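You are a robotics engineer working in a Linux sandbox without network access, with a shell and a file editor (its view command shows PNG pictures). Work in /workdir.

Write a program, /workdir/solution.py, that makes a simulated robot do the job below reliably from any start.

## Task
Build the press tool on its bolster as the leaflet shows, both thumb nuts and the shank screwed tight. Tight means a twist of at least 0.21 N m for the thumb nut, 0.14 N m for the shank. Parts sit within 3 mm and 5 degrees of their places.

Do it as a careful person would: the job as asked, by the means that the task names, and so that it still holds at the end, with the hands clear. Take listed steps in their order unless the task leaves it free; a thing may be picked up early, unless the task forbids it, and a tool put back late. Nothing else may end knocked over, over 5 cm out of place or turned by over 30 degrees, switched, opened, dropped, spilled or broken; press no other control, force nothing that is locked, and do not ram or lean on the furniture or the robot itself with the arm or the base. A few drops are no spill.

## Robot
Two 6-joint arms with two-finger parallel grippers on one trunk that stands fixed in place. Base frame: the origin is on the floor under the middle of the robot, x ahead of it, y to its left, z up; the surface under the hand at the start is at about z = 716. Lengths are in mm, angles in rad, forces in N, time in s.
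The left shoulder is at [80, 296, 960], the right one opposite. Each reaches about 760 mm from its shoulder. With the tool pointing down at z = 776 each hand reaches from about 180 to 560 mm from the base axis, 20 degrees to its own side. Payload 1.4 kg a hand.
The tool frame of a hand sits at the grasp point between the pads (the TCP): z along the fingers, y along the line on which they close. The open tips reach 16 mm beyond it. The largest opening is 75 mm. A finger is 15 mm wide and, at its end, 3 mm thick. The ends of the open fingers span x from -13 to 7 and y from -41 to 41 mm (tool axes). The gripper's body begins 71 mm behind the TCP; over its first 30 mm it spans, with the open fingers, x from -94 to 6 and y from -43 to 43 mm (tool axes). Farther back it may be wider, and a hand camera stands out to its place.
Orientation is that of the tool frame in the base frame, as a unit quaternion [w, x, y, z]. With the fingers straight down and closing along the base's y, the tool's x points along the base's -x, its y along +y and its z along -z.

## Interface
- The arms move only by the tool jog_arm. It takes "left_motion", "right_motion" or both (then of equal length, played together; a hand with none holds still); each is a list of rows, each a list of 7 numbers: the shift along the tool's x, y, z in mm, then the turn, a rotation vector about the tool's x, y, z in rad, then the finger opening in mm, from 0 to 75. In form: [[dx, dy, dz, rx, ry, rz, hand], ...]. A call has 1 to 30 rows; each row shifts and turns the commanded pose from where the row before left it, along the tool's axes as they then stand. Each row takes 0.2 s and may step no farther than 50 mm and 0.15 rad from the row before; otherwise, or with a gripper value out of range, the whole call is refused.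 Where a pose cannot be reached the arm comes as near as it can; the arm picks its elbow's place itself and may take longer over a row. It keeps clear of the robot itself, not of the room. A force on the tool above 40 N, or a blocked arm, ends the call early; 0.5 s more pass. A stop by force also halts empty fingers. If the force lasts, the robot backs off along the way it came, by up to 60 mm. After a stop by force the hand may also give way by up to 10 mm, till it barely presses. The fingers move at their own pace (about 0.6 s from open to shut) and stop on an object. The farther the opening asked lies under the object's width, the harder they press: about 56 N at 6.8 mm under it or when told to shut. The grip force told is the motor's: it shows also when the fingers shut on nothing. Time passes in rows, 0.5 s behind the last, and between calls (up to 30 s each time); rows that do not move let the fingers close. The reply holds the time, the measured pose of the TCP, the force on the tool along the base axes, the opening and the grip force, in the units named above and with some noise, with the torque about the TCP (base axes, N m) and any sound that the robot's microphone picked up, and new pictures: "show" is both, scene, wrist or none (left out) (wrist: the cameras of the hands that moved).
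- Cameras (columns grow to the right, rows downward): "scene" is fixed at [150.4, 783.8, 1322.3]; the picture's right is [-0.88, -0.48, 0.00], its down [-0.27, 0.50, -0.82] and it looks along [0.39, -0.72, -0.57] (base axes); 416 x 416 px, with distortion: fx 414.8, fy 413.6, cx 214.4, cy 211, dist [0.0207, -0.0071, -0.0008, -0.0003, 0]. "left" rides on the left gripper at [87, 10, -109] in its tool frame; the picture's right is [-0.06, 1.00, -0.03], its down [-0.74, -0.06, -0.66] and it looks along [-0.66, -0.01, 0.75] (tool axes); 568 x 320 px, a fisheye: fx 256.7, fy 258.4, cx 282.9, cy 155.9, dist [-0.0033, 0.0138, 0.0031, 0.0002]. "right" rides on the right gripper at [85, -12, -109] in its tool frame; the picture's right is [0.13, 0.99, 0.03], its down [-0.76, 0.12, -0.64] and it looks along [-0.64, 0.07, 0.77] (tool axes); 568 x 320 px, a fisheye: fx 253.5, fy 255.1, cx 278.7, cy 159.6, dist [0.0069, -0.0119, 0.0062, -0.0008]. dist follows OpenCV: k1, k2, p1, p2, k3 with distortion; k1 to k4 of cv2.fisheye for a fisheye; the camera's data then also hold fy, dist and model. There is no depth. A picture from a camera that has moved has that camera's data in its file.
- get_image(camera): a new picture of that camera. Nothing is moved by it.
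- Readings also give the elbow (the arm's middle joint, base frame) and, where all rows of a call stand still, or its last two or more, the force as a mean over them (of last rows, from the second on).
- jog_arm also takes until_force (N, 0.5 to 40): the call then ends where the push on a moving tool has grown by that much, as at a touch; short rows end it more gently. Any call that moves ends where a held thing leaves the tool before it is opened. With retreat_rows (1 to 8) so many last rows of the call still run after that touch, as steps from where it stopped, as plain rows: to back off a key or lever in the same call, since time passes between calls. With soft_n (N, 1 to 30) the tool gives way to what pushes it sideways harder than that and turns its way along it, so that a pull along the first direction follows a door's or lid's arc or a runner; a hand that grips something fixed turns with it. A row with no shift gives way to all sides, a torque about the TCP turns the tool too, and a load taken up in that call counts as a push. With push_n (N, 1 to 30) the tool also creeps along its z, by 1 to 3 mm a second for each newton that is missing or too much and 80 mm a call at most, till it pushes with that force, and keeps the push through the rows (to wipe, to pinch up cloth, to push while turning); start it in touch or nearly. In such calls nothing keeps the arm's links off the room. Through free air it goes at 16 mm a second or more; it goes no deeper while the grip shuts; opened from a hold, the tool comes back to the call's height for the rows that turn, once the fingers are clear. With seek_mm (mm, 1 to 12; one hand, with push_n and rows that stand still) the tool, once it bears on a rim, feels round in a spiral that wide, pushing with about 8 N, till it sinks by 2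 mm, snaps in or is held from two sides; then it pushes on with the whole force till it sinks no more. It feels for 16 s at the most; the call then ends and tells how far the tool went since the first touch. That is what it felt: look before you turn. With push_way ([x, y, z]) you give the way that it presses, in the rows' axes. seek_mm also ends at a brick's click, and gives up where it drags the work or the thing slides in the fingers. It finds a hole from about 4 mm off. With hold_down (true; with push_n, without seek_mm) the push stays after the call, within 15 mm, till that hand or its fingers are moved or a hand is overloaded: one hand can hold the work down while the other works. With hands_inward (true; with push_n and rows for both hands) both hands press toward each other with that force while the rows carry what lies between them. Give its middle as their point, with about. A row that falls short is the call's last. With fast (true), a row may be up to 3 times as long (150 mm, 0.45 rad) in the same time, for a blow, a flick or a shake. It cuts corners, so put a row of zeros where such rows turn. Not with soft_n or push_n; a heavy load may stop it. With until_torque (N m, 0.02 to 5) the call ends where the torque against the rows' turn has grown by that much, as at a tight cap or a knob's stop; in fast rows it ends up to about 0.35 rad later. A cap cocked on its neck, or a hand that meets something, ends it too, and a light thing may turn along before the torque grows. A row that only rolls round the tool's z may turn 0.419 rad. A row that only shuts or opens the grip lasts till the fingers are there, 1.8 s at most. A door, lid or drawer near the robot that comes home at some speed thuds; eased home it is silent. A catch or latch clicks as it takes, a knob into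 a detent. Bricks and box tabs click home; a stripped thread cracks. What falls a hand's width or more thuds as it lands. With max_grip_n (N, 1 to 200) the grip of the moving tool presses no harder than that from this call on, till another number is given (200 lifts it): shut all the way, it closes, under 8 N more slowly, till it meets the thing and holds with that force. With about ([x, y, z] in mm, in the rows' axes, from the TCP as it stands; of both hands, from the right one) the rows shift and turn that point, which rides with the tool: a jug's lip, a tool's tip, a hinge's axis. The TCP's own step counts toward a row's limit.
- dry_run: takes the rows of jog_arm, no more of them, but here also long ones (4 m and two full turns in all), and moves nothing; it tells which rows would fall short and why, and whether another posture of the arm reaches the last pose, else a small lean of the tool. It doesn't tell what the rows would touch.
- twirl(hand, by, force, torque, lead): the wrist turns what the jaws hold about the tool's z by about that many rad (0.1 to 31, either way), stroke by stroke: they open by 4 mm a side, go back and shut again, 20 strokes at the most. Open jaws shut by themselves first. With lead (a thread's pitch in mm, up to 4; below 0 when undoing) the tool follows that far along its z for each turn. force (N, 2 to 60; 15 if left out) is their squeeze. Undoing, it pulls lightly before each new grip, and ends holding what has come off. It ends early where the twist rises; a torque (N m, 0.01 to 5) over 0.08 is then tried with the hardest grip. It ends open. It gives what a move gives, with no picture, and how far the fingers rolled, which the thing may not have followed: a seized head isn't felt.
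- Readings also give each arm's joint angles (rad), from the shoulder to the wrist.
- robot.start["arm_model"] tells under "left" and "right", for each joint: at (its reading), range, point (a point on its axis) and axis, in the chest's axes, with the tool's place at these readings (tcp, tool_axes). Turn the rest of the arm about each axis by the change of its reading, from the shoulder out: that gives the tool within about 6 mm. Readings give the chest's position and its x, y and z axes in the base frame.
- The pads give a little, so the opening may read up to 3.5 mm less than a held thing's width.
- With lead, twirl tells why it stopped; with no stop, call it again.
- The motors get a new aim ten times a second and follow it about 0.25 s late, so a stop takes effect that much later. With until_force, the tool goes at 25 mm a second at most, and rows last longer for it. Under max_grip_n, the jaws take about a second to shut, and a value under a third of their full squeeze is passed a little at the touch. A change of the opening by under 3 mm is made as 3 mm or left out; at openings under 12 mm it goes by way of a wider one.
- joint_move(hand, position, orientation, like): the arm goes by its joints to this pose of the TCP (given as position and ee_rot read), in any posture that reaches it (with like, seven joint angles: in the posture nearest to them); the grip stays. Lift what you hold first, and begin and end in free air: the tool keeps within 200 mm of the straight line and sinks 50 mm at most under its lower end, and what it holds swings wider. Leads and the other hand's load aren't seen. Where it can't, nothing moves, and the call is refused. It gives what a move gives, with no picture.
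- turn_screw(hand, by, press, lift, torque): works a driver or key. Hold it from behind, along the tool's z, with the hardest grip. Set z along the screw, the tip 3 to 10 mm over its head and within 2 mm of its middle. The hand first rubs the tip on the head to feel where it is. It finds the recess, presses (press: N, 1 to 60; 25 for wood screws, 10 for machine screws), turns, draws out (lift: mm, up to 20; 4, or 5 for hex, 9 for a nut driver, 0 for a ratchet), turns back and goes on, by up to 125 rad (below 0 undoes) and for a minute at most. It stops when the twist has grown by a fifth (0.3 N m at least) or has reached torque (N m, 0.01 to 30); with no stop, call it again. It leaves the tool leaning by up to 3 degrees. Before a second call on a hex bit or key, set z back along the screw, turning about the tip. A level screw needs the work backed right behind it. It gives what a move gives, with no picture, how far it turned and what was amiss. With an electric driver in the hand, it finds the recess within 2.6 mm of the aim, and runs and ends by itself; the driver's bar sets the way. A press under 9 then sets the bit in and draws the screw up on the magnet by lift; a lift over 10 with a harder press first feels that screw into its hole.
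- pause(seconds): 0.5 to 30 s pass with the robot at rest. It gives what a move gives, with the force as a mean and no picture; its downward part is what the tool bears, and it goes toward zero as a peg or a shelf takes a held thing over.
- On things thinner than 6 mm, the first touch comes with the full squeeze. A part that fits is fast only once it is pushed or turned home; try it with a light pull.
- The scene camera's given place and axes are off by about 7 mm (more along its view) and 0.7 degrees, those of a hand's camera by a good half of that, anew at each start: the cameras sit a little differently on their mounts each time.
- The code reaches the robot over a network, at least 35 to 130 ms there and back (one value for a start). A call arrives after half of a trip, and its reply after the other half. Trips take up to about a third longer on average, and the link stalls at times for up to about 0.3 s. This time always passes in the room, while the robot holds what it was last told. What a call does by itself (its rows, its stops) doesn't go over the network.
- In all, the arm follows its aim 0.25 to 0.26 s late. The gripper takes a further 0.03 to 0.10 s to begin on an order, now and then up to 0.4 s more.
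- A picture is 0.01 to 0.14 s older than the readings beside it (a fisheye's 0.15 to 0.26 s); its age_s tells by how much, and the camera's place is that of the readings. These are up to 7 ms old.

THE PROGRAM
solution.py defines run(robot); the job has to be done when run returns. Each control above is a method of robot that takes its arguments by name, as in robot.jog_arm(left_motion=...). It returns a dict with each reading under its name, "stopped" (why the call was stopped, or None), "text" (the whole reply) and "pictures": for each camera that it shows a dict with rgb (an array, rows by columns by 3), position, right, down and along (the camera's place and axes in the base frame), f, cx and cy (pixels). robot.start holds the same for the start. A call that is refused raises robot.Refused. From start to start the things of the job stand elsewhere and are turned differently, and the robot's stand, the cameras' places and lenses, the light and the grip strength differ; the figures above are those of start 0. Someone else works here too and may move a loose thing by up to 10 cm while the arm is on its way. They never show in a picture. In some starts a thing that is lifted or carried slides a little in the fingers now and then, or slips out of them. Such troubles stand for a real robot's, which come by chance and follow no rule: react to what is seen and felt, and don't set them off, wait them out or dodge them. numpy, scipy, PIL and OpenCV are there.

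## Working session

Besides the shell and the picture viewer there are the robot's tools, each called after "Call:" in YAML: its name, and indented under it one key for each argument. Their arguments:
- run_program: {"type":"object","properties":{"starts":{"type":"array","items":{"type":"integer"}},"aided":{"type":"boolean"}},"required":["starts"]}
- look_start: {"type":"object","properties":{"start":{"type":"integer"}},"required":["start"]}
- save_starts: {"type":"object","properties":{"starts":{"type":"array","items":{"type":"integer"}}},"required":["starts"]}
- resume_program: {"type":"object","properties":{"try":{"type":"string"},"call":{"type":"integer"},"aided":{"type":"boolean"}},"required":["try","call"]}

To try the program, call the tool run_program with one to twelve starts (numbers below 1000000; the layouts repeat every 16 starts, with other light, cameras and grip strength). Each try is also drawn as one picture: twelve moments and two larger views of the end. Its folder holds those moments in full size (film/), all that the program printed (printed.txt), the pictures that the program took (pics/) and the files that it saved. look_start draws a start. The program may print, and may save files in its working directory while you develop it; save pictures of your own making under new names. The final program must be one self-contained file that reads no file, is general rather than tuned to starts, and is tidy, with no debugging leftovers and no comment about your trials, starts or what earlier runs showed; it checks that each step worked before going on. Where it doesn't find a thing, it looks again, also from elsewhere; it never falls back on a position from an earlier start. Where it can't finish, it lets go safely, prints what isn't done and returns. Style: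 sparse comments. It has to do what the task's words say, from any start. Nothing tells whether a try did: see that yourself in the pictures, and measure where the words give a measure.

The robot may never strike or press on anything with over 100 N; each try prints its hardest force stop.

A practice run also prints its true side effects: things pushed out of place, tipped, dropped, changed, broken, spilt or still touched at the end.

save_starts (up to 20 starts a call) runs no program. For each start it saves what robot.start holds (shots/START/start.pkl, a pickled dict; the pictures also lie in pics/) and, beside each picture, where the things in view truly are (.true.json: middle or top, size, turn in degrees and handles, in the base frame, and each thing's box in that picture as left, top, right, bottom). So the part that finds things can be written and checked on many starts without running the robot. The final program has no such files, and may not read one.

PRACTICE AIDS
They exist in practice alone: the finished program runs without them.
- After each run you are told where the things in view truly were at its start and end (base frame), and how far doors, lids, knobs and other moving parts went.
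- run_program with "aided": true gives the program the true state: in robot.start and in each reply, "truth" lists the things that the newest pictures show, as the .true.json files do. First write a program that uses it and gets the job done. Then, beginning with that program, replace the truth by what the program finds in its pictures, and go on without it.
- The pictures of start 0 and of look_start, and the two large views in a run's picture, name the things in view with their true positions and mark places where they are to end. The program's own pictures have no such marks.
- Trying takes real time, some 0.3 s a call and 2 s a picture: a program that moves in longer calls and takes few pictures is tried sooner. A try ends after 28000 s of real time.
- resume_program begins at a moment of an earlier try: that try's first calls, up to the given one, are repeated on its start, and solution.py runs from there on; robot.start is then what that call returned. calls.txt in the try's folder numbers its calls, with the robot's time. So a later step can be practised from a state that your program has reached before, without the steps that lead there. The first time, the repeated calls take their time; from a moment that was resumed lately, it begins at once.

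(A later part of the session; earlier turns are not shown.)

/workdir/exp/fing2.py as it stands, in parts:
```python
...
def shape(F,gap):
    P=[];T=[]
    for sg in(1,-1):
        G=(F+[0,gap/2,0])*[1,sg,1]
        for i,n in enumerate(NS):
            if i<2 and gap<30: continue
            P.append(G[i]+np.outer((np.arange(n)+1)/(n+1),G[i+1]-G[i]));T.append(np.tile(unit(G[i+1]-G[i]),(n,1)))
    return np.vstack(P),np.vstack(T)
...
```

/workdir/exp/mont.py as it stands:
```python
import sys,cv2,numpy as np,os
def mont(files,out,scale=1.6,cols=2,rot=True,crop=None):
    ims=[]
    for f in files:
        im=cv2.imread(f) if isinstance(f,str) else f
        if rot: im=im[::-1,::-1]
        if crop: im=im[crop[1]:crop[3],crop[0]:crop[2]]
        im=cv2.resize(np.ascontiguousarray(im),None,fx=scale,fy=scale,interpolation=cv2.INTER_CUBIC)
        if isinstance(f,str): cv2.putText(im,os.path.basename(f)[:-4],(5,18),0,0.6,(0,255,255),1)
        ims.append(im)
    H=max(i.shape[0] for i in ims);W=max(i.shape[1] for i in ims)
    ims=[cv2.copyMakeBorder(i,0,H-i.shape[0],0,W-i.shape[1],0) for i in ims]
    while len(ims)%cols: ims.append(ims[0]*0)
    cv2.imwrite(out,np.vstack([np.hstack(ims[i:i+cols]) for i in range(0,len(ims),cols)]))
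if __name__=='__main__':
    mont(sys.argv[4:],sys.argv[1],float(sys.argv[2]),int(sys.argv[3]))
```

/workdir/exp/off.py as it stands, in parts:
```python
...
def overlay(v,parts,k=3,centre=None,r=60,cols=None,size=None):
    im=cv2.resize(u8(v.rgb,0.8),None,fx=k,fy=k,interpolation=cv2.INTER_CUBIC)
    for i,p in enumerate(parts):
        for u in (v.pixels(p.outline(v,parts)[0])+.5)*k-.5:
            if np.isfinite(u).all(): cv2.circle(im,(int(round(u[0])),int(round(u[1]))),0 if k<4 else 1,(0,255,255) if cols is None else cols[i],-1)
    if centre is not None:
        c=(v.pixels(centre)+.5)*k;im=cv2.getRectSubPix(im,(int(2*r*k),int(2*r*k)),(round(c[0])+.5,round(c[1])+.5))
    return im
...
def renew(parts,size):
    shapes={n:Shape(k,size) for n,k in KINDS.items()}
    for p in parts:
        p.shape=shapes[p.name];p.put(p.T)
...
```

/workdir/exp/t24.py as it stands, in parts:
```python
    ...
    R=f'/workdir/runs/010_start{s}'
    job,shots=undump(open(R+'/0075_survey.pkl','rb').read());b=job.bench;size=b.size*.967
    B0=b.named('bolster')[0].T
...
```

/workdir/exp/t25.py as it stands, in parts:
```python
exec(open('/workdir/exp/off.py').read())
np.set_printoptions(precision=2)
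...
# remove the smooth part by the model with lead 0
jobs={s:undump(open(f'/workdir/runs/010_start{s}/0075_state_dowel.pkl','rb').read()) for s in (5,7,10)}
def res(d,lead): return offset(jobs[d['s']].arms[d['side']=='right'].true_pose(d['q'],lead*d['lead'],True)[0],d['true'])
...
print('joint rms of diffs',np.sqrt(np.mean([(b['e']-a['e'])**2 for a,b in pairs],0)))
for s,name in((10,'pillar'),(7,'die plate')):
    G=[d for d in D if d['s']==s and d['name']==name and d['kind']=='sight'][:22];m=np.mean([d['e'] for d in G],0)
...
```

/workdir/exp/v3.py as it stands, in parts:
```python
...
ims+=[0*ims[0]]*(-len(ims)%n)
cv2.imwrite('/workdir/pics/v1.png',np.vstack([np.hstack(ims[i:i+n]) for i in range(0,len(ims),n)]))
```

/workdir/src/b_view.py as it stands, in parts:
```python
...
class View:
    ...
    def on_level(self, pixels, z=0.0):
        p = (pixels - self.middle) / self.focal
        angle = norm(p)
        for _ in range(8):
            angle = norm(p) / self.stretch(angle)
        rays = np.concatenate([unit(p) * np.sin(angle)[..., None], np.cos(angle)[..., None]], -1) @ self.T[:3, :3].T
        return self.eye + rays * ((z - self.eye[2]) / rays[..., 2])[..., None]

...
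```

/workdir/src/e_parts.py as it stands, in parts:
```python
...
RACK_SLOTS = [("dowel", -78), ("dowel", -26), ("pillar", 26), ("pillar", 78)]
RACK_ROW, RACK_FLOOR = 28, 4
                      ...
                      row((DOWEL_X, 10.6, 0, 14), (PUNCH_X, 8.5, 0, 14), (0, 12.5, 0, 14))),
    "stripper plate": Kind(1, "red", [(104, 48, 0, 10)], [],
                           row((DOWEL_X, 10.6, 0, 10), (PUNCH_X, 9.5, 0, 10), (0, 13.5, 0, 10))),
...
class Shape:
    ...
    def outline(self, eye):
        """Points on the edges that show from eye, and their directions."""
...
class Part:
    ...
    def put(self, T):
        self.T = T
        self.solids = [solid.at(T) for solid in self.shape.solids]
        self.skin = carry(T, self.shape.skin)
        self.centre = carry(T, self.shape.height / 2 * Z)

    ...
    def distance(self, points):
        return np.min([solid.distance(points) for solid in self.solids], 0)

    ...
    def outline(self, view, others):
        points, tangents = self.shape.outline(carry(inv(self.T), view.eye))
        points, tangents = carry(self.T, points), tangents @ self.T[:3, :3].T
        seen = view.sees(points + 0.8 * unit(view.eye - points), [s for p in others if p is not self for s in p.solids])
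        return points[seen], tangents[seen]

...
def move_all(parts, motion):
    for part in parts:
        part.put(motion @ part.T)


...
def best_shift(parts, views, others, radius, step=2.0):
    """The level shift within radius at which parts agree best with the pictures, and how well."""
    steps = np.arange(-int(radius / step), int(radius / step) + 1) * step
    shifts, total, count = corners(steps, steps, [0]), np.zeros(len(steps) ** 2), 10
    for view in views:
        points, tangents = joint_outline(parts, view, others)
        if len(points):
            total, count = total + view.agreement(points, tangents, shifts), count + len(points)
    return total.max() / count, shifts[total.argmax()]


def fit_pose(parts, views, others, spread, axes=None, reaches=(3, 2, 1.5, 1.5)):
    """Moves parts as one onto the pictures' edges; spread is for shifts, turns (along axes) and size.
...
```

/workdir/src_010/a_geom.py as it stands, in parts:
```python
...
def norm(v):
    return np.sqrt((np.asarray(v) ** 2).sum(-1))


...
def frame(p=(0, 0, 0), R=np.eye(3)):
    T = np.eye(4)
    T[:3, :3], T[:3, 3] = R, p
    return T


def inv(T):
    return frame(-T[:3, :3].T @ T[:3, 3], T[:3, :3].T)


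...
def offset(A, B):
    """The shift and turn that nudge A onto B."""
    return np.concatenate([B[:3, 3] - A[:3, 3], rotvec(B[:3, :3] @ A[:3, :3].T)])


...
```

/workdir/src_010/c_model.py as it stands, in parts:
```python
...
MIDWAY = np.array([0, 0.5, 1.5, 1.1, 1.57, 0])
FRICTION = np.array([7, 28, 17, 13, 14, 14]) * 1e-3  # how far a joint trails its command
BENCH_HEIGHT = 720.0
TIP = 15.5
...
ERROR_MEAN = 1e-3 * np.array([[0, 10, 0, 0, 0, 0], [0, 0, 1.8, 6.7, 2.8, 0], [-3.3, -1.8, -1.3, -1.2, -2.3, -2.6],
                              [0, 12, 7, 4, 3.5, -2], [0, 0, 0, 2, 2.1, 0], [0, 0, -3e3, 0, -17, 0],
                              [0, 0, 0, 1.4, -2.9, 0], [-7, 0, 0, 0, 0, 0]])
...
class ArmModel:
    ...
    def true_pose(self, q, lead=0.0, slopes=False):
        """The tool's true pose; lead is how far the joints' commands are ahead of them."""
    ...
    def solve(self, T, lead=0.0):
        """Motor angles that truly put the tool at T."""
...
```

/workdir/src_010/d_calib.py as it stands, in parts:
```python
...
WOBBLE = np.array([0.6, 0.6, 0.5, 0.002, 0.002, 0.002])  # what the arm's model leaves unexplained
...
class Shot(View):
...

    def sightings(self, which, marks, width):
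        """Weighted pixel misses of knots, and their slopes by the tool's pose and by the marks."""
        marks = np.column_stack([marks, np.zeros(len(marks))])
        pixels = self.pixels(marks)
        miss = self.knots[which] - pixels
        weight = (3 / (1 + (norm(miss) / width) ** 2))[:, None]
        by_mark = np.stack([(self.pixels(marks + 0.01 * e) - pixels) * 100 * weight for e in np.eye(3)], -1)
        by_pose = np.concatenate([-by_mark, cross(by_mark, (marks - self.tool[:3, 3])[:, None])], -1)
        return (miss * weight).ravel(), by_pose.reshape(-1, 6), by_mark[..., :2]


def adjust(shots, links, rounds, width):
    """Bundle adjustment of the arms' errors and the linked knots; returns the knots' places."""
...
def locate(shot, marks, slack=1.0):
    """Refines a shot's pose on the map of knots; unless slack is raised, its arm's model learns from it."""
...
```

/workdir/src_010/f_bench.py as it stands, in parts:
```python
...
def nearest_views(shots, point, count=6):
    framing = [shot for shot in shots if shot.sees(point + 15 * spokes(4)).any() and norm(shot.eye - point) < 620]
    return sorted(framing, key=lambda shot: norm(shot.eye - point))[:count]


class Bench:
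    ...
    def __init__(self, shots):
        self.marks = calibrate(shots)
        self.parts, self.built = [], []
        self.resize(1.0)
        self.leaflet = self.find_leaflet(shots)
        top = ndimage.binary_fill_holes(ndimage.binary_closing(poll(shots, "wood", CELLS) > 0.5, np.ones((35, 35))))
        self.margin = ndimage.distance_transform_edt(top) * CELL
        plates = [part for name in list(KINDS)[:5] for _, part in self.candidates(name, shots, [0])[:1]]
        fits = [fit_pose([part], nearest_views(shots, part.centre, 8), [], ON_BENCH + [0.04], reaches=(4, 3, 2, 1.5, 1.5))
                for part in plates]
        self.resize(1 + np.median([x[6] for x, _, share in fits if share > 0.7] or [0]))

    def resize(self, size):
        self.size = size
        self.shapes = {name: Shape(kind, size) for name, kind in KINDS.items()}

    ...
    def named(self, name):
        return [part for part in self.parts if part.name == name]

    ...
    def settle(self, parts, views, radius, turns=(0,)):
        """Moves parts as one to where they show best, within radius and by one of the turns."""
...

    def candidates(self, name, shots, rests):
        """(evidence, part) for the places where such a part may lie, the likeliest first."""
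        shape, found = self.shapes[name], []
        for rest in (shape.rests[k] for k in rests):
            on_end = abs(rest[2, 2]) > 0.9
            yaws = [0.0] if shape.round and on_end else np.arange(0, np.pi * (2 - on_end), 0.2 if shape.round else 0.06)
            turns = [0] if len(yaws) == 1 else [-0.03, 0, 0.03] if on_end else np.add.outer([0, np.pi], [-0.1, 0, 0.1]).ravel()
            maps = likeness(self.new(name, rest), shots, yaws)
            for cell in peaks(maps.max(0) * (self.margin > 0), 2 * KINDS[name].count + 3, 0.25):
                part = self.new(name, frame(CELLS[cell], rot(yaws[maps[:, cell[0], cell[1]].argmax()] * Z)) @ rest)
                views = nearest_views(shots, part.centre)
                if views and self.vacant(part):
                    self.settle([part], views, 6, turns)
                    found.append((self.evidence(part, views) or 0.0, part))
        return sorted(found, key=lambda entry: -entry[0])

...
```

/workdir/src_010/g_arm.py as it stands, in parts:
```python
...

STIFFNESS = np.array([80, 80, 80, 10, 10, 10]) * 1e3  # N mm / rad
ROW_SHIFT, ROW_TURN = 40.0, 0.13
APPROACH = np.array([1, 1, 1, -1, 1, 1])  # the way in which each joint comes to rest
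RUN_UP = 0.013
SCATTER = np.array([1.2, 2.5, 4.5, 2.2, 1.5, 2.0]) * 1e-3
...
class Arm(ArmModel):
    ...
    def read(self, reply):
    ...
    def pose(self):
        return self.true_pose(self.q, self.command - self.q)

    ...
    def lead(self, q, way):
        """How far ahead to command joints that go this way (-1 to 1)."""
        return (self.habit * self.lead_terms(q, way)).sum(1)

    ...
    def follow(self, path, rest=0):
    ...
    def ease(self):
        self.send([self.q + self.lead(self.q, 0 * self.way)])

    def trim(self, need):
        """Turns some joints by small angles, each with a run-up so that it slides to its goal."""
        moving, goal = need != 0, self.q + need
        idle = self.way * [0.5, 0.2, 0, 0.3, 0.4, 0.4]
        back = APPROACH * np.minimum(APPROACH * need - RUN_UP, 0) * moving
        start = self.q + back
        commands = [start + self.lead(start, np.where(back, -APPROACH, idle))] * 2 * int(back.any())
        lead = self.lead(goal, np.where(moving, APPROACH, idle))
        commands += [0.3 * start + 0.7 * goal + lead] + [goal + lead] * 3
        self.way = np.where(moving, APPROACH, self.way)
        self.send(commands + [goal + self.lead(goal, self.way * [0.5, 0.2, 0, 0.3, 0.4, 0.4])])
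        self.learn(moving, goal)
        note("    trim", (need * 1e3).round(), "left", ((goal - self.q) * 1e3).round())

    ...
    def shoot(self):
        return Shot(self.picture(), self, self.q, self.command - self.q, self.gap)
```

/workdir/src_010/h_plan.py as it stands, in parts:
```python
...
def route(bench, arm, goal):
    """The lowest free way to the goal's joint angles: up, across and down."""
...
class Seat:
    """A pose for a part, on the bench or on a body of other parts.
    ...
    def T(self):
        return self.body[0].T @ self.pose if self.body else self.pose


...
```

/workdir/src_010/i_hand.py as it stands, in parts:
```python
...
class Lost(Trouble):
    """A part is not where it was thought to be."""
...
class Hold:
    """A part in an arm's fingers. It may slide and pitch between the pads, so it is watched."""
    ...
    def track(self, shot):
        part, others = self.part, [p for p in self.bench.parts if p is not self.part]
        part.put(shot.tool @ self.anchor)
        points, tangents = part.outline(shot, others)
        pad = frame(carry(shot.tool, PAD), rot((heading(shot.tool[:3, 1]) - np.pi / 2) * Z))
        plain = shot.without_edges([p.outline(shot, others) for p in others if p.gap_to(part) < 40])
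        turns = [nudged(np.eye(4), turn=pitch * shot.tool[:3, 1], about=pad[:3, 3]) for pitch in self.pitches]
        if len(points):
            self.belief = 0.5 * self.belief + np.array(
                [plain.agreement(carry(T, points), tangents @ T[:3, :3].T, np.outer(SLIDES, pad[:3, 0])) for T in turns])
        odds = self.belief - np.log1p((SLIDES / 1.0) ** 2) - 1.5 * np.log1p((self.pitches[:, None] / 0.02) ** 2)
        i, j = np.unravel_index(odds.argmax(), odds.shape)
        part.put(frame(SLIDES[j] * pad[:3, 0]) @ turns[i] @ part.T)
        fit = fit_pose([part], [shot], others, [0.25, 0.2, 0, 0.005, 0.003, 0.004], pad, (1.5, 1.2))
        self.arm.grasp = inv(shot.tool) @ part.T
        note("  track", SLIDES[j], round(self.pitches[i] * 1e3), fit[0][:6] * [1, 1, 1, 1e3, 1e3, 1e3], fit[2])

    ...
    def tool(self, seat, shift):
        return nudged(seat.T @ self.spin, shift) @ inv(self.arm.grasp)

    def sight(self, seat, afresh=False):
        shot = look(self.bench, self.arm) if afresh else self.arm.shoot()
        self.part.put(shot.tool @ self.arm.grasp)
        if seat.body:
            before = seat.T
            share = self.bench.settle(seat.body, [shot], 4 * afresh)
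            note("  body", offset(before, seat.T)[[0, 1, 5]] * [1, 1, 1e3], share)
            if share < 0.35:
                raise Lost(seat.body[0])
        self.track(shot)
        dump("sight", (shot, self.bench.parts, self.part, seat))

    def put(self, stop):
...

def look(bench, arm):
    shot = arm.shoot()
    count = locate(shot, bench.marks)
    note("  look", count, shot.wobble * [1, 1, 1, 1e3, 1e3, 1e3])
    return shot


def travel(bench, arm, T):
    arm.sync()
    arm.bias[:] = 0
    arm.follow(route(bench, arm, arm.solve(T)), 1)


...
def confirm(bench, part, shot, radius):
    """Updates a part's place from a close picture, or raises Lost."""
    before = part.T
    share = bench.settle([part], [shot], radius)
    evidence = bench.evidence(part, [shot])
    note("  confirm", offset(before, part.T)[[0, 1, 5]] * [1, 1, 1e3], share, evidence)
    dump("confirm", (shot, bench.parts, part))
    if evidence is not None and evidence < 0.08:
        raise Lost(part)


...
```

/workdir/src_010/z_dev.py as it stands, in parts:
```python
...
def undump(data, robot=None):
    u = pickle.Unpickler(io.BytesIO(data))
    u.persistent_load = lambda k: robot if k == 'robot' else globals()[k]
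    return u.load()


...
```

```bash
cd /workdir && export OMP_NUM_THREADS=1; cat > exp/ed.py <<'EOF'
import glob
def sub(key,*pairs):
    f=glob.glob(f'/workdir/src/{key}_*.py')[0];s=open(f).read()
    for a,b in zip(pairs[::2],pairs[1::2]):
        if '…' in a:
            p,q=a.split('…');assert s.count(p)==1,(s.count(p),p);i=s.index(p);j=s.index(q,i+len(p)) if q else len(s)
            s=s[:i]+b+s[j:]
        else:
            assert s.count(a)==1,(s.count(a),a);s=s.replace(a,b)
    open(f,'w').write(s)
EOF
cd exp; python - <<'EOF'
from ed import sub
sub('c','BENCH_HEIGHT = 720.0','STIFFNESS = np.array([80, 80, 80, 10, 10, 10]) * 1e3  # N mm / rad\nBENCH_HEIGHT = 720.0',
'ERROR_MEAN = 1e-3…\n# A finger','''ERROR_MEAN = 1e-3 * np.array([[0, 10, 0, 0, 0, 0], [0, 0, 1, 6.9, 3.2, 0], [-0.4, -1.9, -0.8, -1.1, -1.1, -1.1],
                              [0, 12, 7, 4, 3.5, -2], [2.2, 0, 0, 2.3, 2, 2.1], [0, 0, -3e3, 0, -17, 0],
                              [0, 0, 0, 1.4, -2.9, 0], [-7, 0, 0, 0, 0, 0]])
ERROR_SPREAD = 1e-3 * np.array([[25, 20, 20, 50, 35, 50], [0.1, 1.5, 2.5, 3, 2.5, 0.1], [0.3] * 6, [3, 8, 8, 6, 5, 2],
                                [0.6] * 6, [10e3, 8e3, 12e3, 10, 10, 1], [3e3, 3e3, 5e3, 8, 8, 8], [16, 2, 2, 3, 4, 2]])
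''',
'        return np.array([np.ones(6), weight, 2 * np.arcsinh…\n','''        slack = np.tanh((weight - 1e-3 * STIFFNESS * lead) / 0.12)
        return np.array([np.ones(6), weight, lead / FRICTION, q - MIDWAY, slack])''')
sub('g','STIFFNESS = np.array([80, 80, 80, 10, 10, 10]) * 1e3  # N mm / rad\n','',
'RUN_UP = 0.013','IDLE = APPROACH * [0.6, 0.2, 0, 0.3, 0.5, 0.5]  # share of the friction that keeps the gears on one flank\nRUN_UP = 0.013',
'        idle = self.way * [0.5, 0.2, 0, 0.3, 0.4, 0.4]\n','',
'-APPROACH, idle))]','-APPROACH, IDLE))]','APPROACH, idle))\n','APPROACH, IDLE))\n',
'self.way * [0.5, 0.2, 0, 0.3, 0.4, 0.4]','IDLE',
'self.lead(self.q, 0 * self.way)','self.lead(self.q, IDLE)')
sub('d','''    def sightings(''','''    def move(self, motion):
        self.wobble = offset(self.arm.true_pose(self.q, self.lead, slopes=True)[0], motion @ self.tool)
        self.arm.bias = self.wobble.copy()
        self.settle()

    def sightings(''')
sub('e','''    return total.max() / count, shifts[total.argmax()]''','''    best = np.argmax(total - 0.7 * norm(shifts))
    return total[best] / count, shifts[best]''')
sub('f','self.resize(1.0)','self.resize(0.97)',
'self.resize(1 + np.median([x[6] for x, _, share in fits if share > 0.7] or [0]))','self.resize(self.size * (1 + np.median([x[6] for x, _, share in fits if share > 0.7] or [0])))',
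'''    def candidates(''','''    def group(self, part):
        """The part with all that moves along with it, the carrier first."""
        racks = [[rack] + [p for p in self.parts if p.shape.round and rack.distance(p.T[:3, 3]) < 0]
                 for rack in self.named("rack")]
        return next(list(parts) for parts in (self.built, *racks, [part]) if part in parts)

    def align(self, shot, parts, spread):
        """Moves the shot so that it shows the parts where they are thought to be; returns how well they fit."""
        before = parts[0].T
        x, _, share = fit_pose(parts, [shot], self.parts, spread)
        motion = before @ inv(parts[0].T)
        move_all(parts, motion)
        if share > 0.4:
            shot.move(motion)
        note("  align", len(parts), x[:6] * [1, 1, 1, 1e3, 1e3, 1e3], share)
        return share

    def register(self, shot, slack=1.0):
        """Finds where a picture was taken from, by the knots and the large parts around."""
        count = locate(shot, self.marks, slack)
        note("  look", count, shot.wobble * [1, 1, 1, 1e3, 1e3, 1e3])
        large = [p for p in self.parts if not p.shape.round and p is not shot.arm.held and norm(p.centre - shot.eye) < 400]
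        if large:
            large.sort(key=lambda p: norm(p.centre - shot.tool[:3, 3]))
            self.align(shot, large, WOBBLE * (1 if count >= 5 else 2))
        return shot

    def candidates(''')
sub('i','''        points, tangents = part.outline(shot, others)
''','''        points, tangents = part.outline(shot, others)
        telling = abs(tangents @ part.T[:3, 2]) < 0.9
        points, tangents = points[telling], tangents[telling]
''',
'''        fit = fit_pose([part], [shot], others, [0.25, 0.2, 0, 0.005, 0.003, 0.004], pad, (1.5, 1.2))
''','''        if part.shape.round:
            fit = fit_pose([part], [shot], others, [0.15, 0.2, 0, 0.004, 0.002, 0], pad, (1.5, 1.2))
        else:
            fit = fit_pose([part], [shot], others, [1, 0.4, 1, 0.006, 0.015, 0.008], pad)
''',
'    def sight(…    def put(','''    def sight(self, seat, afresh=False):
        shot = self.arm.shoot()
        self.part.put(shot.tool @ self.arm.grasp)
        self.bench.register(shot, 1.0 if afresh else 1.5)
        self.part.put(shot.tool @ self.arm.grasp)
        share = self.bench.align(shot, seat.body, WOBBLE) if seat.body else 1
        self.track(shot)
        dump("sight", (shot, self.bench.parts, self.part, seat))
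        if share < 0.3:
            raise Lost(seat.body[0])

''',
'def look(…def travel','''def look(bench, arm):
    return bench.register(arm.shoot())


''',
'''    arm.follow(route(bench, arm, arm.solve(T)), 1)
''','''    arm.follow(route(bench, arm, arm.solve(T)))
    arm.ease()
''',
'''    share = bench.settle([part], [shot], radius)
''','''    share = bench.settle(bench.group(part), [shot], radius)
''')
EOF
cat > t27.py <<'EOF'
# replay vision of run dumps with the present code
exec(open('/workdir/exp/off.py').read())
np.set_printoptions(precision=1)
def dump(*a):pass
L=[]
def note(*a): L.append(' '.join(f'{x:.2f}' if isinstance(x,(float,np.floating)) else str(x) for x in a))
R='/workdir/runs/010_start'+sys.argv[1]
job,shots=undump(open(R+'/0075_survey.pkl','rb').read());b=job.bench;size=b.size*.967;renew(b.parts,size)
for a in job.arms: a.error[2]=ERROR_MEAN[2];a.error[4,[0,5]]=ERROR_MEAN[4,[0,5]]
for v in shots:v.settle()
for radius in (4,2,1.5):
    tree=cKDTree(np.vstack([v.on_level(v.knots) for v in shots]));b.marks=adjust(shots,sorted(tree.query_pairs(radius)),4,radius)
rack=b.named('rack')[0]
for p,(n,x) in zip(b.parts[1:5],RACK_SLOTS):p.put(rack.T@frame(np.array([x,-RACK_ROW,RACK_FLOOR])*size))
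for p in b.parts:
    if b.group(p)[0] is p: b.settle(b.group(p),nearest_views(shots,p.centre),0)
LEVEL={'dowel':4,'die plate':22,'spacer':36,'stripper plate':46,'pillar':4}
ims=[];n=0
for f in sorted(glob.glob(R+'/0*.pkl')):
    if 'state' in f or 'survey' in f: continue
    d=undump(open(f,'rb').read());shot=d[0];part=b.parts[d[1].index(d[2])];arm=shot.arm=job.arms[shot.arm.side=='right'];shot.wobble*=0;shot.settle();L.clear()
    arm.shoot=lambda:shot
    if len(d)>3: seat=Seat(frame([np.sign(d[3].pose[0,3])*size*(68 if part.name=='pillar' else 38),0,LEVEL[part.name]*size]),list(b.built))
    if 'confirm' in f: confirm(b,part,look(b,arm),4);n=0
    elif 'grip' in f: h=Hold(b,arm,part,look(b,arm))
    elif 'sight' in f:
        n+=1
        if n>4: continue
        try:h.sight(seat,n==1)
        except Lost: print('LOST')
        L.append('foot %s was %s'%(part.T[:3,3]-seat.T[:3,3],d[2].T[:3,3]-d[3].T[:3,3]))
    else: arm.held=None;part.put(seat.T);b.built.append(part);look(b,arm)
    if 'grip' in f or 'sight' in f and n<3: ims.append((part.name,overlay(shot,[part],3,part.centre,50 if part.name!='pillar' else 75)[::-1,::-1]))
    print(f.split('/')[-1][:9],part.name[:5],'|'.join(l for l in L if 'look' not in l and ('align' not in l or len(sys.argv)>2)))
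ims=[cv2.resize(i,(300,300)) for n,i in ims if n in('dowel','pillar','spacer')];ims+=[0*ims[0]]*(-len(ims)%6)
cv2.imwrite(f'/workdir/pics/v1.png',np.vstack([np.hstack(ims[i:i+6]) for i in range(0,len(ims),6)]))
EOF
cat > ../sq <<'EOF'
#!/bin/bash
sed -e 's/  */ /g; s/\[ /[/g; s/ \]/]/g; s/\. / /g; s/\.\]/]/g; s/-0\([] ]\)/0\1/g'
EOF
chmod +x ../sq; python t27.py 7 | ../sq; python t27.py 10 | ../sq
```

```text
0077_conf dowel confirm [-0.1 0 -0.6] 0.73 0.35
0087_grip dowel track 2.50 0 [0 0 0 -0.1 0 0] 1.00
0090_sigh dowel track 0.50 15 [0 0 0 -0.2 -0.1 0] 0.66|foot [-5 -1.1 27.2] was [-4.1 -2.4 27.4]
0094_sigh dowel track 0.50 15 [0 0 0 -0.2 0 0] 0.44|foot [2.1 -1.4 24.3] was [3.1 -3 24.6]
0106_seen dowel 
0108_conf dowel confirm [0 0 0.6] 0.80 0.29
0118_grip dowel track -1.00 0 [0 0 0 0.2 0 0] 0.33
0121_sigh dowel track 1.50 0 [0 0 0 -0.2 -0.1 0] 0.79|foot [-10.9 -4.9 28.2] was [-10.5 -4.5 28.7]
0123_sigh dowel track 2.00 0 [0 0 0 0.1 0 0] 0.42|foot [1.6 -2.5 25.1] was [2.5 -2 25.8]
0126_sigh dowel track 2.00 0 [0 0 0 0.3 0 0] 0.42|foot [3.1 -4 23.1] was [4.1 -3.7 23.6]
0138_seen dowel 
0142_conf die p confirm [0 0 0] 0.99 0.86
0149_grip die p track 0.00 0 [0 0 0 -3 0.1 -3.1] 0.95
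0152_sigh die p track 0.00 0 [-0.1 0 0 -4.1 0 -3] 0.96|foot [-1.5 2 54.4] was [-1.9 6.7 55.8]
0154_sigh die p track 0.00 0 [0 0 0 -2.8 -0.4 -2.8] 0.95|foot [1.7 -2.3 44.5] was [1.5 0.9 46]
0160_sigh die p track 0.00 0 [0 0.1 0 -2.1 1.1 -2.1] 0.94|foot [3.3 -1.6 47.3] was [3.1 6.6 45.9]
0168_sigh die p track 0.00 0 [-0.1 0 0 -1.6 -1.9 -2.7] 0.94|foot [1.6 -7 46.6] was [1 0.7 45]
0077_conf dowel confirm [0 0 -0.7] 0.79 0.15
0089_grip dowel track 0.00 0 [0 0 0 0 0 0] 0.00
0092_sigh dowel track 0.00 0 [0 0 0 0.3 0 0] 0.52|foot [2.8 -5.8 31.5] was [2.8 -5.9 32.8]
0096_sigh dowel track 0.00 0 [0 0 0 0.2 0 0] 0.54|foot [3.6 1.2 22.5] was [4.9 1.9 23.2]
0104_sigh dowel track 0.00 0 [0 0.1 0 0.3 0 0] 0.45|foot [0.7 1.8 23.2] was [-0.7 1.3 23]
0120_seen dowel 
0123_conf dowel confirm [0.1 0.2 1.4] 0.85 0.24
0130_grip dowel track 0.00 0 [0 0 0 0 -0.1 0] 0.61
0133_sigh dowel track -0.50 0 [0 0 0 0.2 0.1 0] 0.82|foot [2.1 5.8 31.4] was [2.3 7.1 32.1]
0135_sigh dowel track -0.50 0 [0 0 0 -0.2 0.1 0] 0.79|foot [2 -2.7 23.7] was [2.5 -1.3 24]
0145_sigh dowel track -1.00 0 [0 0 0 -0.3 0 0] 0.55|foot [6 -4.7 27.2] was [6.4 -4.3 26]
0159_seen dowel 
0162_conf die p confirm [0 0 -1.6] 0.94 0.73
0168_grip die p track 0.00 0 [0 0 0 -0.9 -0.4 0] 0.93
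0171_sigh die p track 0.00 0 [0 0.1 0.1 -0.6 1.3 -0.2] 0.95|foot [-2.2 5.8 52.4] was [-2.1 5.8 52.3]
0176_sigh die p track 0.00 0 [0 0 0.1 0.1 1 0.1] 0.94|foot [1.2 1.4 45.4] was [1.4 1.3 45.2]
0189_seen die p 
0191_conf space confirm [-0.4 -0.4 0] 0.68 0.51
0196_grip space track -0.50 0 [0.1 -0.1 0 0.1 0.1 0] 0.74
0199_sigh space track -0.50 0 [0.1 0 0 0 0.1 0] 0.67|foot [-3.1 -6 36.5] was [-3.4 -5.9 36.2]
0202_sigh space track 0.00 0 [0 0 0 0 -0.1 0] 0.80|foot [5 0.2 32] was [5.3 0.1 32.1]
0211_seen space 
0213_conf space confirm [0.6 -5.7 0] 0.77 0.40
0224_grip space track 3.00 0 [0 0 0 0 0 0] 0.00
0227_sigh space track 4.00 0 [0 0 0 0.2 0 0] 0.43|foot [-7 18.3 48.4] was [1.5 -9.3 31.9]
LOST
0232_sigh space track 4.00 0 [0 0 0 0.1 0 0] 0.52|foot [-9.1 34 53.3] was [4.8 0.9 31.3]
LOST
0242_sigh space track 4.00 0 [0 -0.1 0 -0.2 -0.1 0] 0.60|foot [-13.8 38.9 54.7] was [4.2 2.4 33.6]
0252_seen space 
0254_conf strip confirm [0 0 0] 0.00 None
0261_grip strip track 0.00 0 [0 0 0 0 0 0] 0.00
LOST
0264_sigh strip track 0.00 0 [0 0 0 0 0 0] 0.00|foot [83.2 -203.5 77] was [1.6 1.7 35.1]
LOST
0269_sigh strip track 0.00 0 [0 0 0 0 0 0] 0.00|foot [87.2 -201.5 66.6] was [3.3 2.8 22.9]
LOST
0275_sigh strip track 0.00 0 [0 0 0 0 0 0] 0.00|foot [85.9 -202.5 64.8] was [2.6 1.5 19.3]
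0285_seen strip 
0288_conf pilla confirm [2.2 -0.3 0] 0.80 0.45
0296_grip pilla track 0.50 7 [0 0 0 -0.9 0 0] 0.54
LOST
0299_sigh pilla track 8.00 0 [0 0.2 0 3 0 0] 0.53|foot [27.7 -66.4 19.3] was [-0.7 -1.6 30.7]
LOST
0304_sigh pilla track 0.00 104 [0 0 0 -0.3 0 0] 0.75|foot [23.8 -56.5 15.8] was [5.8 -4.6 25.6]
LOST
0314_sigh pilla track 0.00 104 [0 0 0 0.2 0 0] 0.61|foot [20.4 -54.2 14.6] was [2.6 -3.2 24.8]
LOST
0323_sigh pilla track 0.00 89 [0 0 0 0.7 0 0] 0.52|foot [20.4 -53.6 13.8] was [1.7 -1.1 24.1]/workdir/src/e_parts.py:74: RuntimeWarning: divide by zero encountered in scalar divide
  side = spokes(1, heading(to_eye) + sign * np.arccos(min(1, diameter / 2 / norm(to_eye))))[0]
```

View /workdir/pics/v1.png

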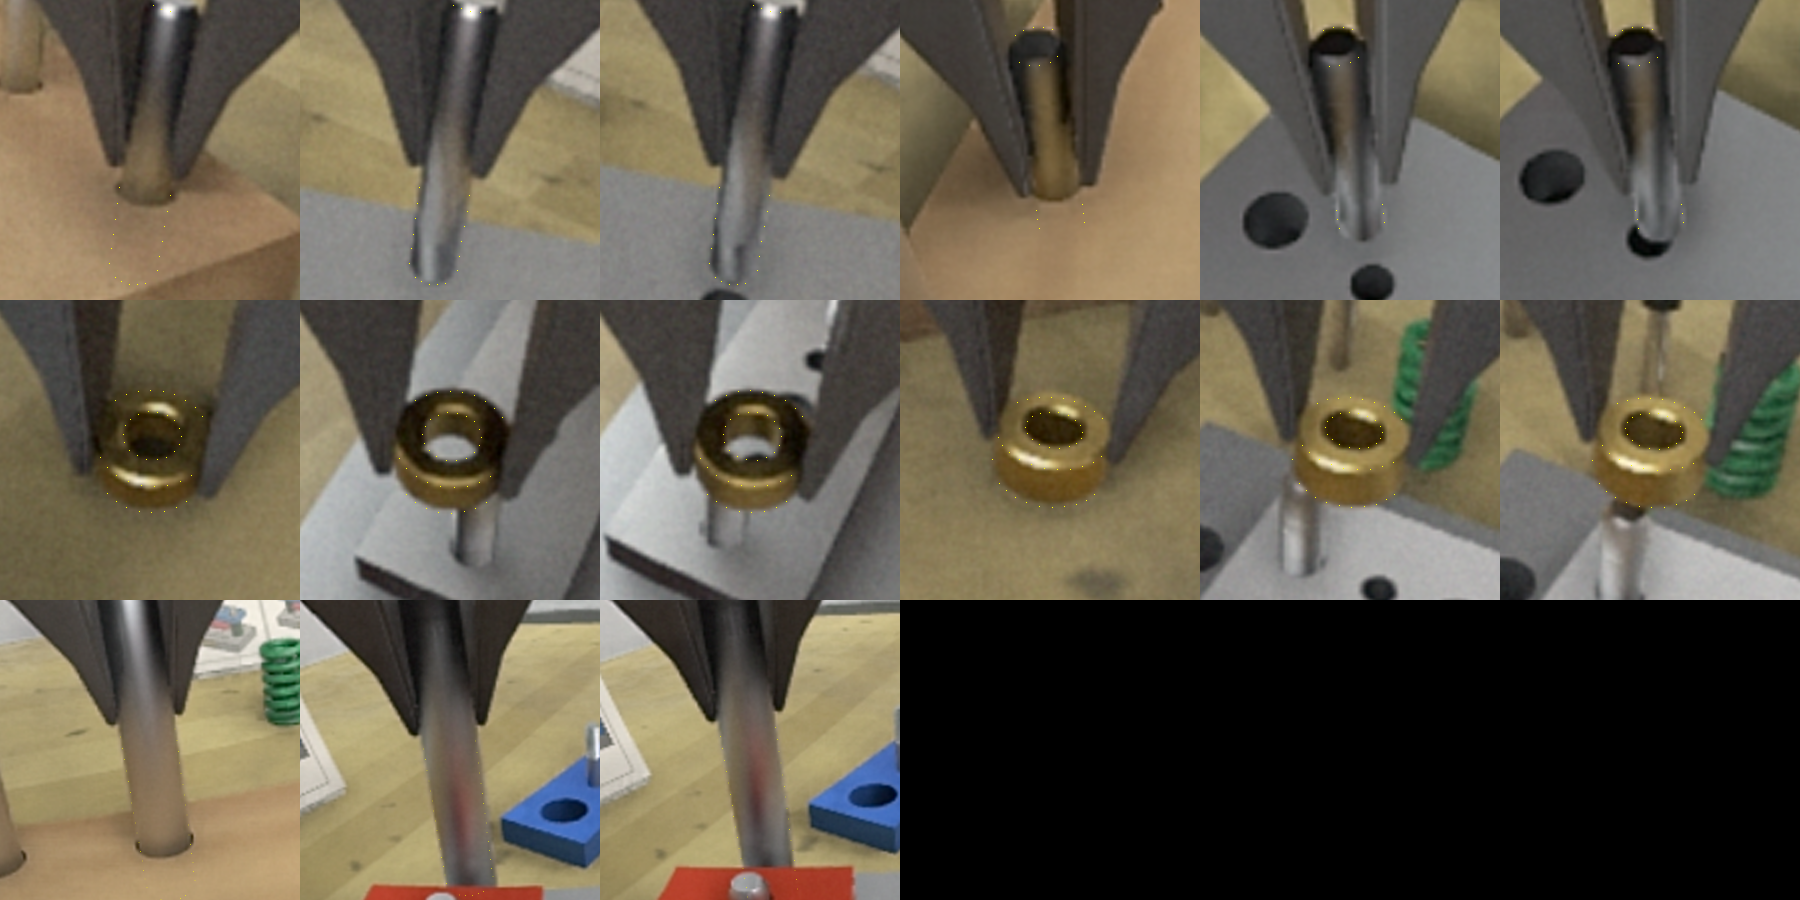

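```bash
cd /workdir/exp && export OMP_NUM_THREADS=1; sed -i "s/if 'look' not in l and ('align' not in l or len(sys.argv)>2)/if len(sys.argv)>2 or 'look' not in l and 'align' not in l/" t27.py; python t27.py 10 v 2>/dev/null| ../sq | sed -n 1,27p | cut -c1-200
```

```text
0077_conf dowel look 6 [-0.5 0.1 0 0.5 0.9 0.4]| align 5 [0 -0.4 0.3 0.3 -0.5 -1.6] 0.82| confirm [0 0 -0.7] 0.79 0.15
0089_grip dowel look 6 [0.4 0.3 0.3 0.4 -0.6 -0.3]| align 5 [0.1 0.3 -0.2 0.8 -0.8 -1] 0.84| track 0.00 0 [0 0 0 0 0 0] 0.00
0092_sigh dowel look 6 [0.1 0 0.1 -0.9 -0.2 0.8]| align 6 [-0.7 0.1 0.2 1.5 -1.8 0.6] 0.90| align 1 [-0.3 -0.3 0.3 0 0 0.5] 0.96| track 0.00 0 [0 0 0 0.3 0 0] 0.52|foot [2.8 -5.8 31.5] was [2.8 -5.9 3
0096_sigh dowel look 7 [0.9 0.1 0.6 -1.5 -1.2 0.6]| align 6 [-0.4 0.1 0.2 1.1 -1.3 -0.2] 0.91| align 1 [-0.2 -0.3 0.3 0.2 0.2 0.6] 0.96| track 0.00 0 [0 0 0 0.2 0 0] 0.54|foot [3.6 1.2 22.5] was [4.9 
0104_sigh dowel look 7 [0.9 0.8 0.4 0 -3.1 0.6]| align 6 [0 0 -0.2 1.8 -1.9 1.7] 0.89| align 1 [-0.2 -0.3 0.2 0.1 0 0.4] 0.95| track 0.00 0 [0 0.1 0 0.3 0 0] 0.45|foot [0.7 1.8 23.2] was [-0.7 1.3 23]
0120_seen dowel look 8 [0.8 0 0.1 -0.1 -1.5 0.1]| align 6 [0.1 0.1 -0.3 1.2 -2.1 1.1] 0.90
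0123_conf dowel look 10 [-1 -0.3 0.3 0.7 -0.8 -2.8]| align 2 [0.5 0.1 0.3 -0.7 0.3 -1.5] 0.99| confirm [0.1 0.2 1.4] 0.85 0.24
0130_grip dowel look 10 [-0.6 -0.9 0.6 0.3 -1.6 -2.8]| align 2 [0 -0.1 0.1 -0.7 0.3 -1.2] 0.97| track 0.00 0 [0 0 0 0 -0.1 0] 0.61
0133_sigh dowel look 11 [0.6 0.3 -0.1 1.4 0.9 0.1]| align 6 [-0.7 -0.1 0.1 -0.4 -1.4 -1.3] 0.95| align 2 [0 -0.1 0.1 0.8 -0.7 0.3] 0.89| track -0.50 0 [0 0 0 0.2 0.1 0] 0.82|foot [2.1 5.8 31.4] was [2
0135_sigh dowel look 10 [2.4 -0.2 0.4 -0.8 -2.1 1.3]| align 6 [-0.6 -0.1 0.1 0.1 -1.3 -1.3] 0.92| align 2 [0 -0.1 0 0.9 -0.6 0.2] 0.86| track -0.50 0 [0 0 0 -0.2 0.1 0] 0.79|foot [2 -2.7 23.7] was [2.
0145_sigh dowel look 10 [3.5 -1.2 1.6 -2.9 -5 1]| align 6 [-0.5 -0.1 -0.1 0.6 -0.9 -0.9] 0.94| align 2 [0 0 0 1 -0.4 0.1] 0.87| track -1.00 0 [0 0 0 -0.3 0 0] 0.55|foot [6 -4.7 27.2] was [6.4 -4.3 26]
0159_seen dowel look 12 [0.2 0.1 -0.6 0.1 0.9 0.3]| align 6 [-0.3 -0.2 0.2 -0.7 -0.7 -0.9] 0.92
0162_conf die p look 6 [-0.1 -0.3 0.2 0.3 0.7 -0.3]| align 4 [-0.1 -0.1 0.1 -0.4 -0.1 -0.6] 0.96| confirm [0 0 -1.6] 0.94 0.73
0168_grip die p look 5 [0.5 -0.5 0.3 -0.3 0.2 -0.8]| align 4 [0.2 -0.6 0.1 1.2 0.4 1.1] 0.95| track 0.00 0 [0 0 0 -0.9 -0.4 0] 0.93
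0171_sigh die p look 6 [0 -0.4 0 -0.2 -0.1 -2]| align 5 [-0.2 -0.1 0 -0.2 -0.7 0.9] 0.97| align 3 [0 0 0.1 0 0 0.1] 0.96| track 0.00 0 [0 0.1 0.1 -0.6 1.3 -0.2] 0.95|foot [-2.2 5.8 52.4] was [-2.1 5.8
0176_sigh die p look 5 [-0.2 0.6 0.2 0.6 -0.1 0.6]| align 5 [0 -0.2 0 0.7 0.1 0.2] 0.98| align 3 [0 -0.1 0.2 0.2 0.1 0.1] 0.99| track 0.00 0 [0 0 0.1 0.1 1 0.1] 0.94|foot [1.2 1.4 45.4] was [1.4 1.3 4
0189_seen die p look 4 [0 0.8 0.3 0.3 0.7 1.1]| align 6 [0.4 -0.8 0.3 5.8 2.1 -1.9] 0.94
0191_conf space look 7 [-0.1 -0.7 -0.1 0 1.1 0]| align 5 [0.2 0.2 -0.4 0.7 -0.6 0.6] 0.96| confirm [-0.4 -0.4 0] 0.68 0.51
0196_grip space look 5 [-0.2 -0.3 0.2 -0.5 0.3 1.5]| align 5 [0.1 0.1 -0.2 0.9 -0.6 -0.3] 0.96| track -0.50 0 [0.1 -0.1 0 0.1 0.1 0] 0.74
0199_sigh space look 9 [-0.8 0.8 0 0.1 1.2 2.7]| align 5 [-0.2 -0.9 -0.3 2.6 1.1 -1.4] 0.93| align 4 [0.1 -0.3 0.3 0.6 -0.4 0.9] 0.88| track -0.50 0 [0.1 0 0 0 0.1 0] 0.67|foot [-3.1 -6 36.5] was [-3.
0202_sigh space look 7 [1 0.3 -0.1 1.4 -2.4 -2.5]| align 5 [-0.3 -0.1 -0.4 1.7 2 -1.9] 0.91| align 4 [0.2 -0.2 0.3 0.6 -0.1 0.6] 0.83| track 0.00 0 [0 0 0 0 -0.1 0] 0.80|foot [5 0.2 32] was [5.3 0.1 3
0211_seen space look 8 [0.6 0 0.1 0.1 -0.6 -1.2]| align 5 [0.1 -0.7 0.2 3.8 1.7 -2.2] 0.93
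0213_conf space look 8 [0.1 -0.6 -0.1 -0.6 0.5 -2.6]| align 6 [-0.8 -0.3 0.4 -0.8 -2.3 -3.1] 0.74| confirm [0.6 -5.7 0] 0.77 0.40
0224_grip space look 3 [-0.5 0.5 0.1 0.1 0.1 0.3]| align 6 [-3.3 0.5 2.3 -0.9 -8.1 -13.4] 0.39| track 3.00 0 [0 0 0 0 0 0] 0.00
0227_sigh space look 14 [0.1 -0.5 -0.1 -0.7 0.5 -1.1]| align 6 [0.3 0.8 0 -2.5 -0.1 4.7] 0.25| align 5 [0 -0.9 -0.1 0.3 -0.1 0] 0.37| track 4.00 0 [0 0 0 0.2 0 0] 0.43|foot [-7 18.3 48.4] was [1.5 -9.
LOST
0232_sigh space look 13 [0.5 0 -0.2 0.7 -0.1 -1.7]| align 6 [-0.3 0 -0.1 0.3 0 0] 0.09| align 5 [0 0 0 0 0 0] 0.00| track 4.00 0 [0 0 0 0.1 0 0] 0.52|foot [-9.1 34 53.3] was [4.8 0.9 31.3]
```

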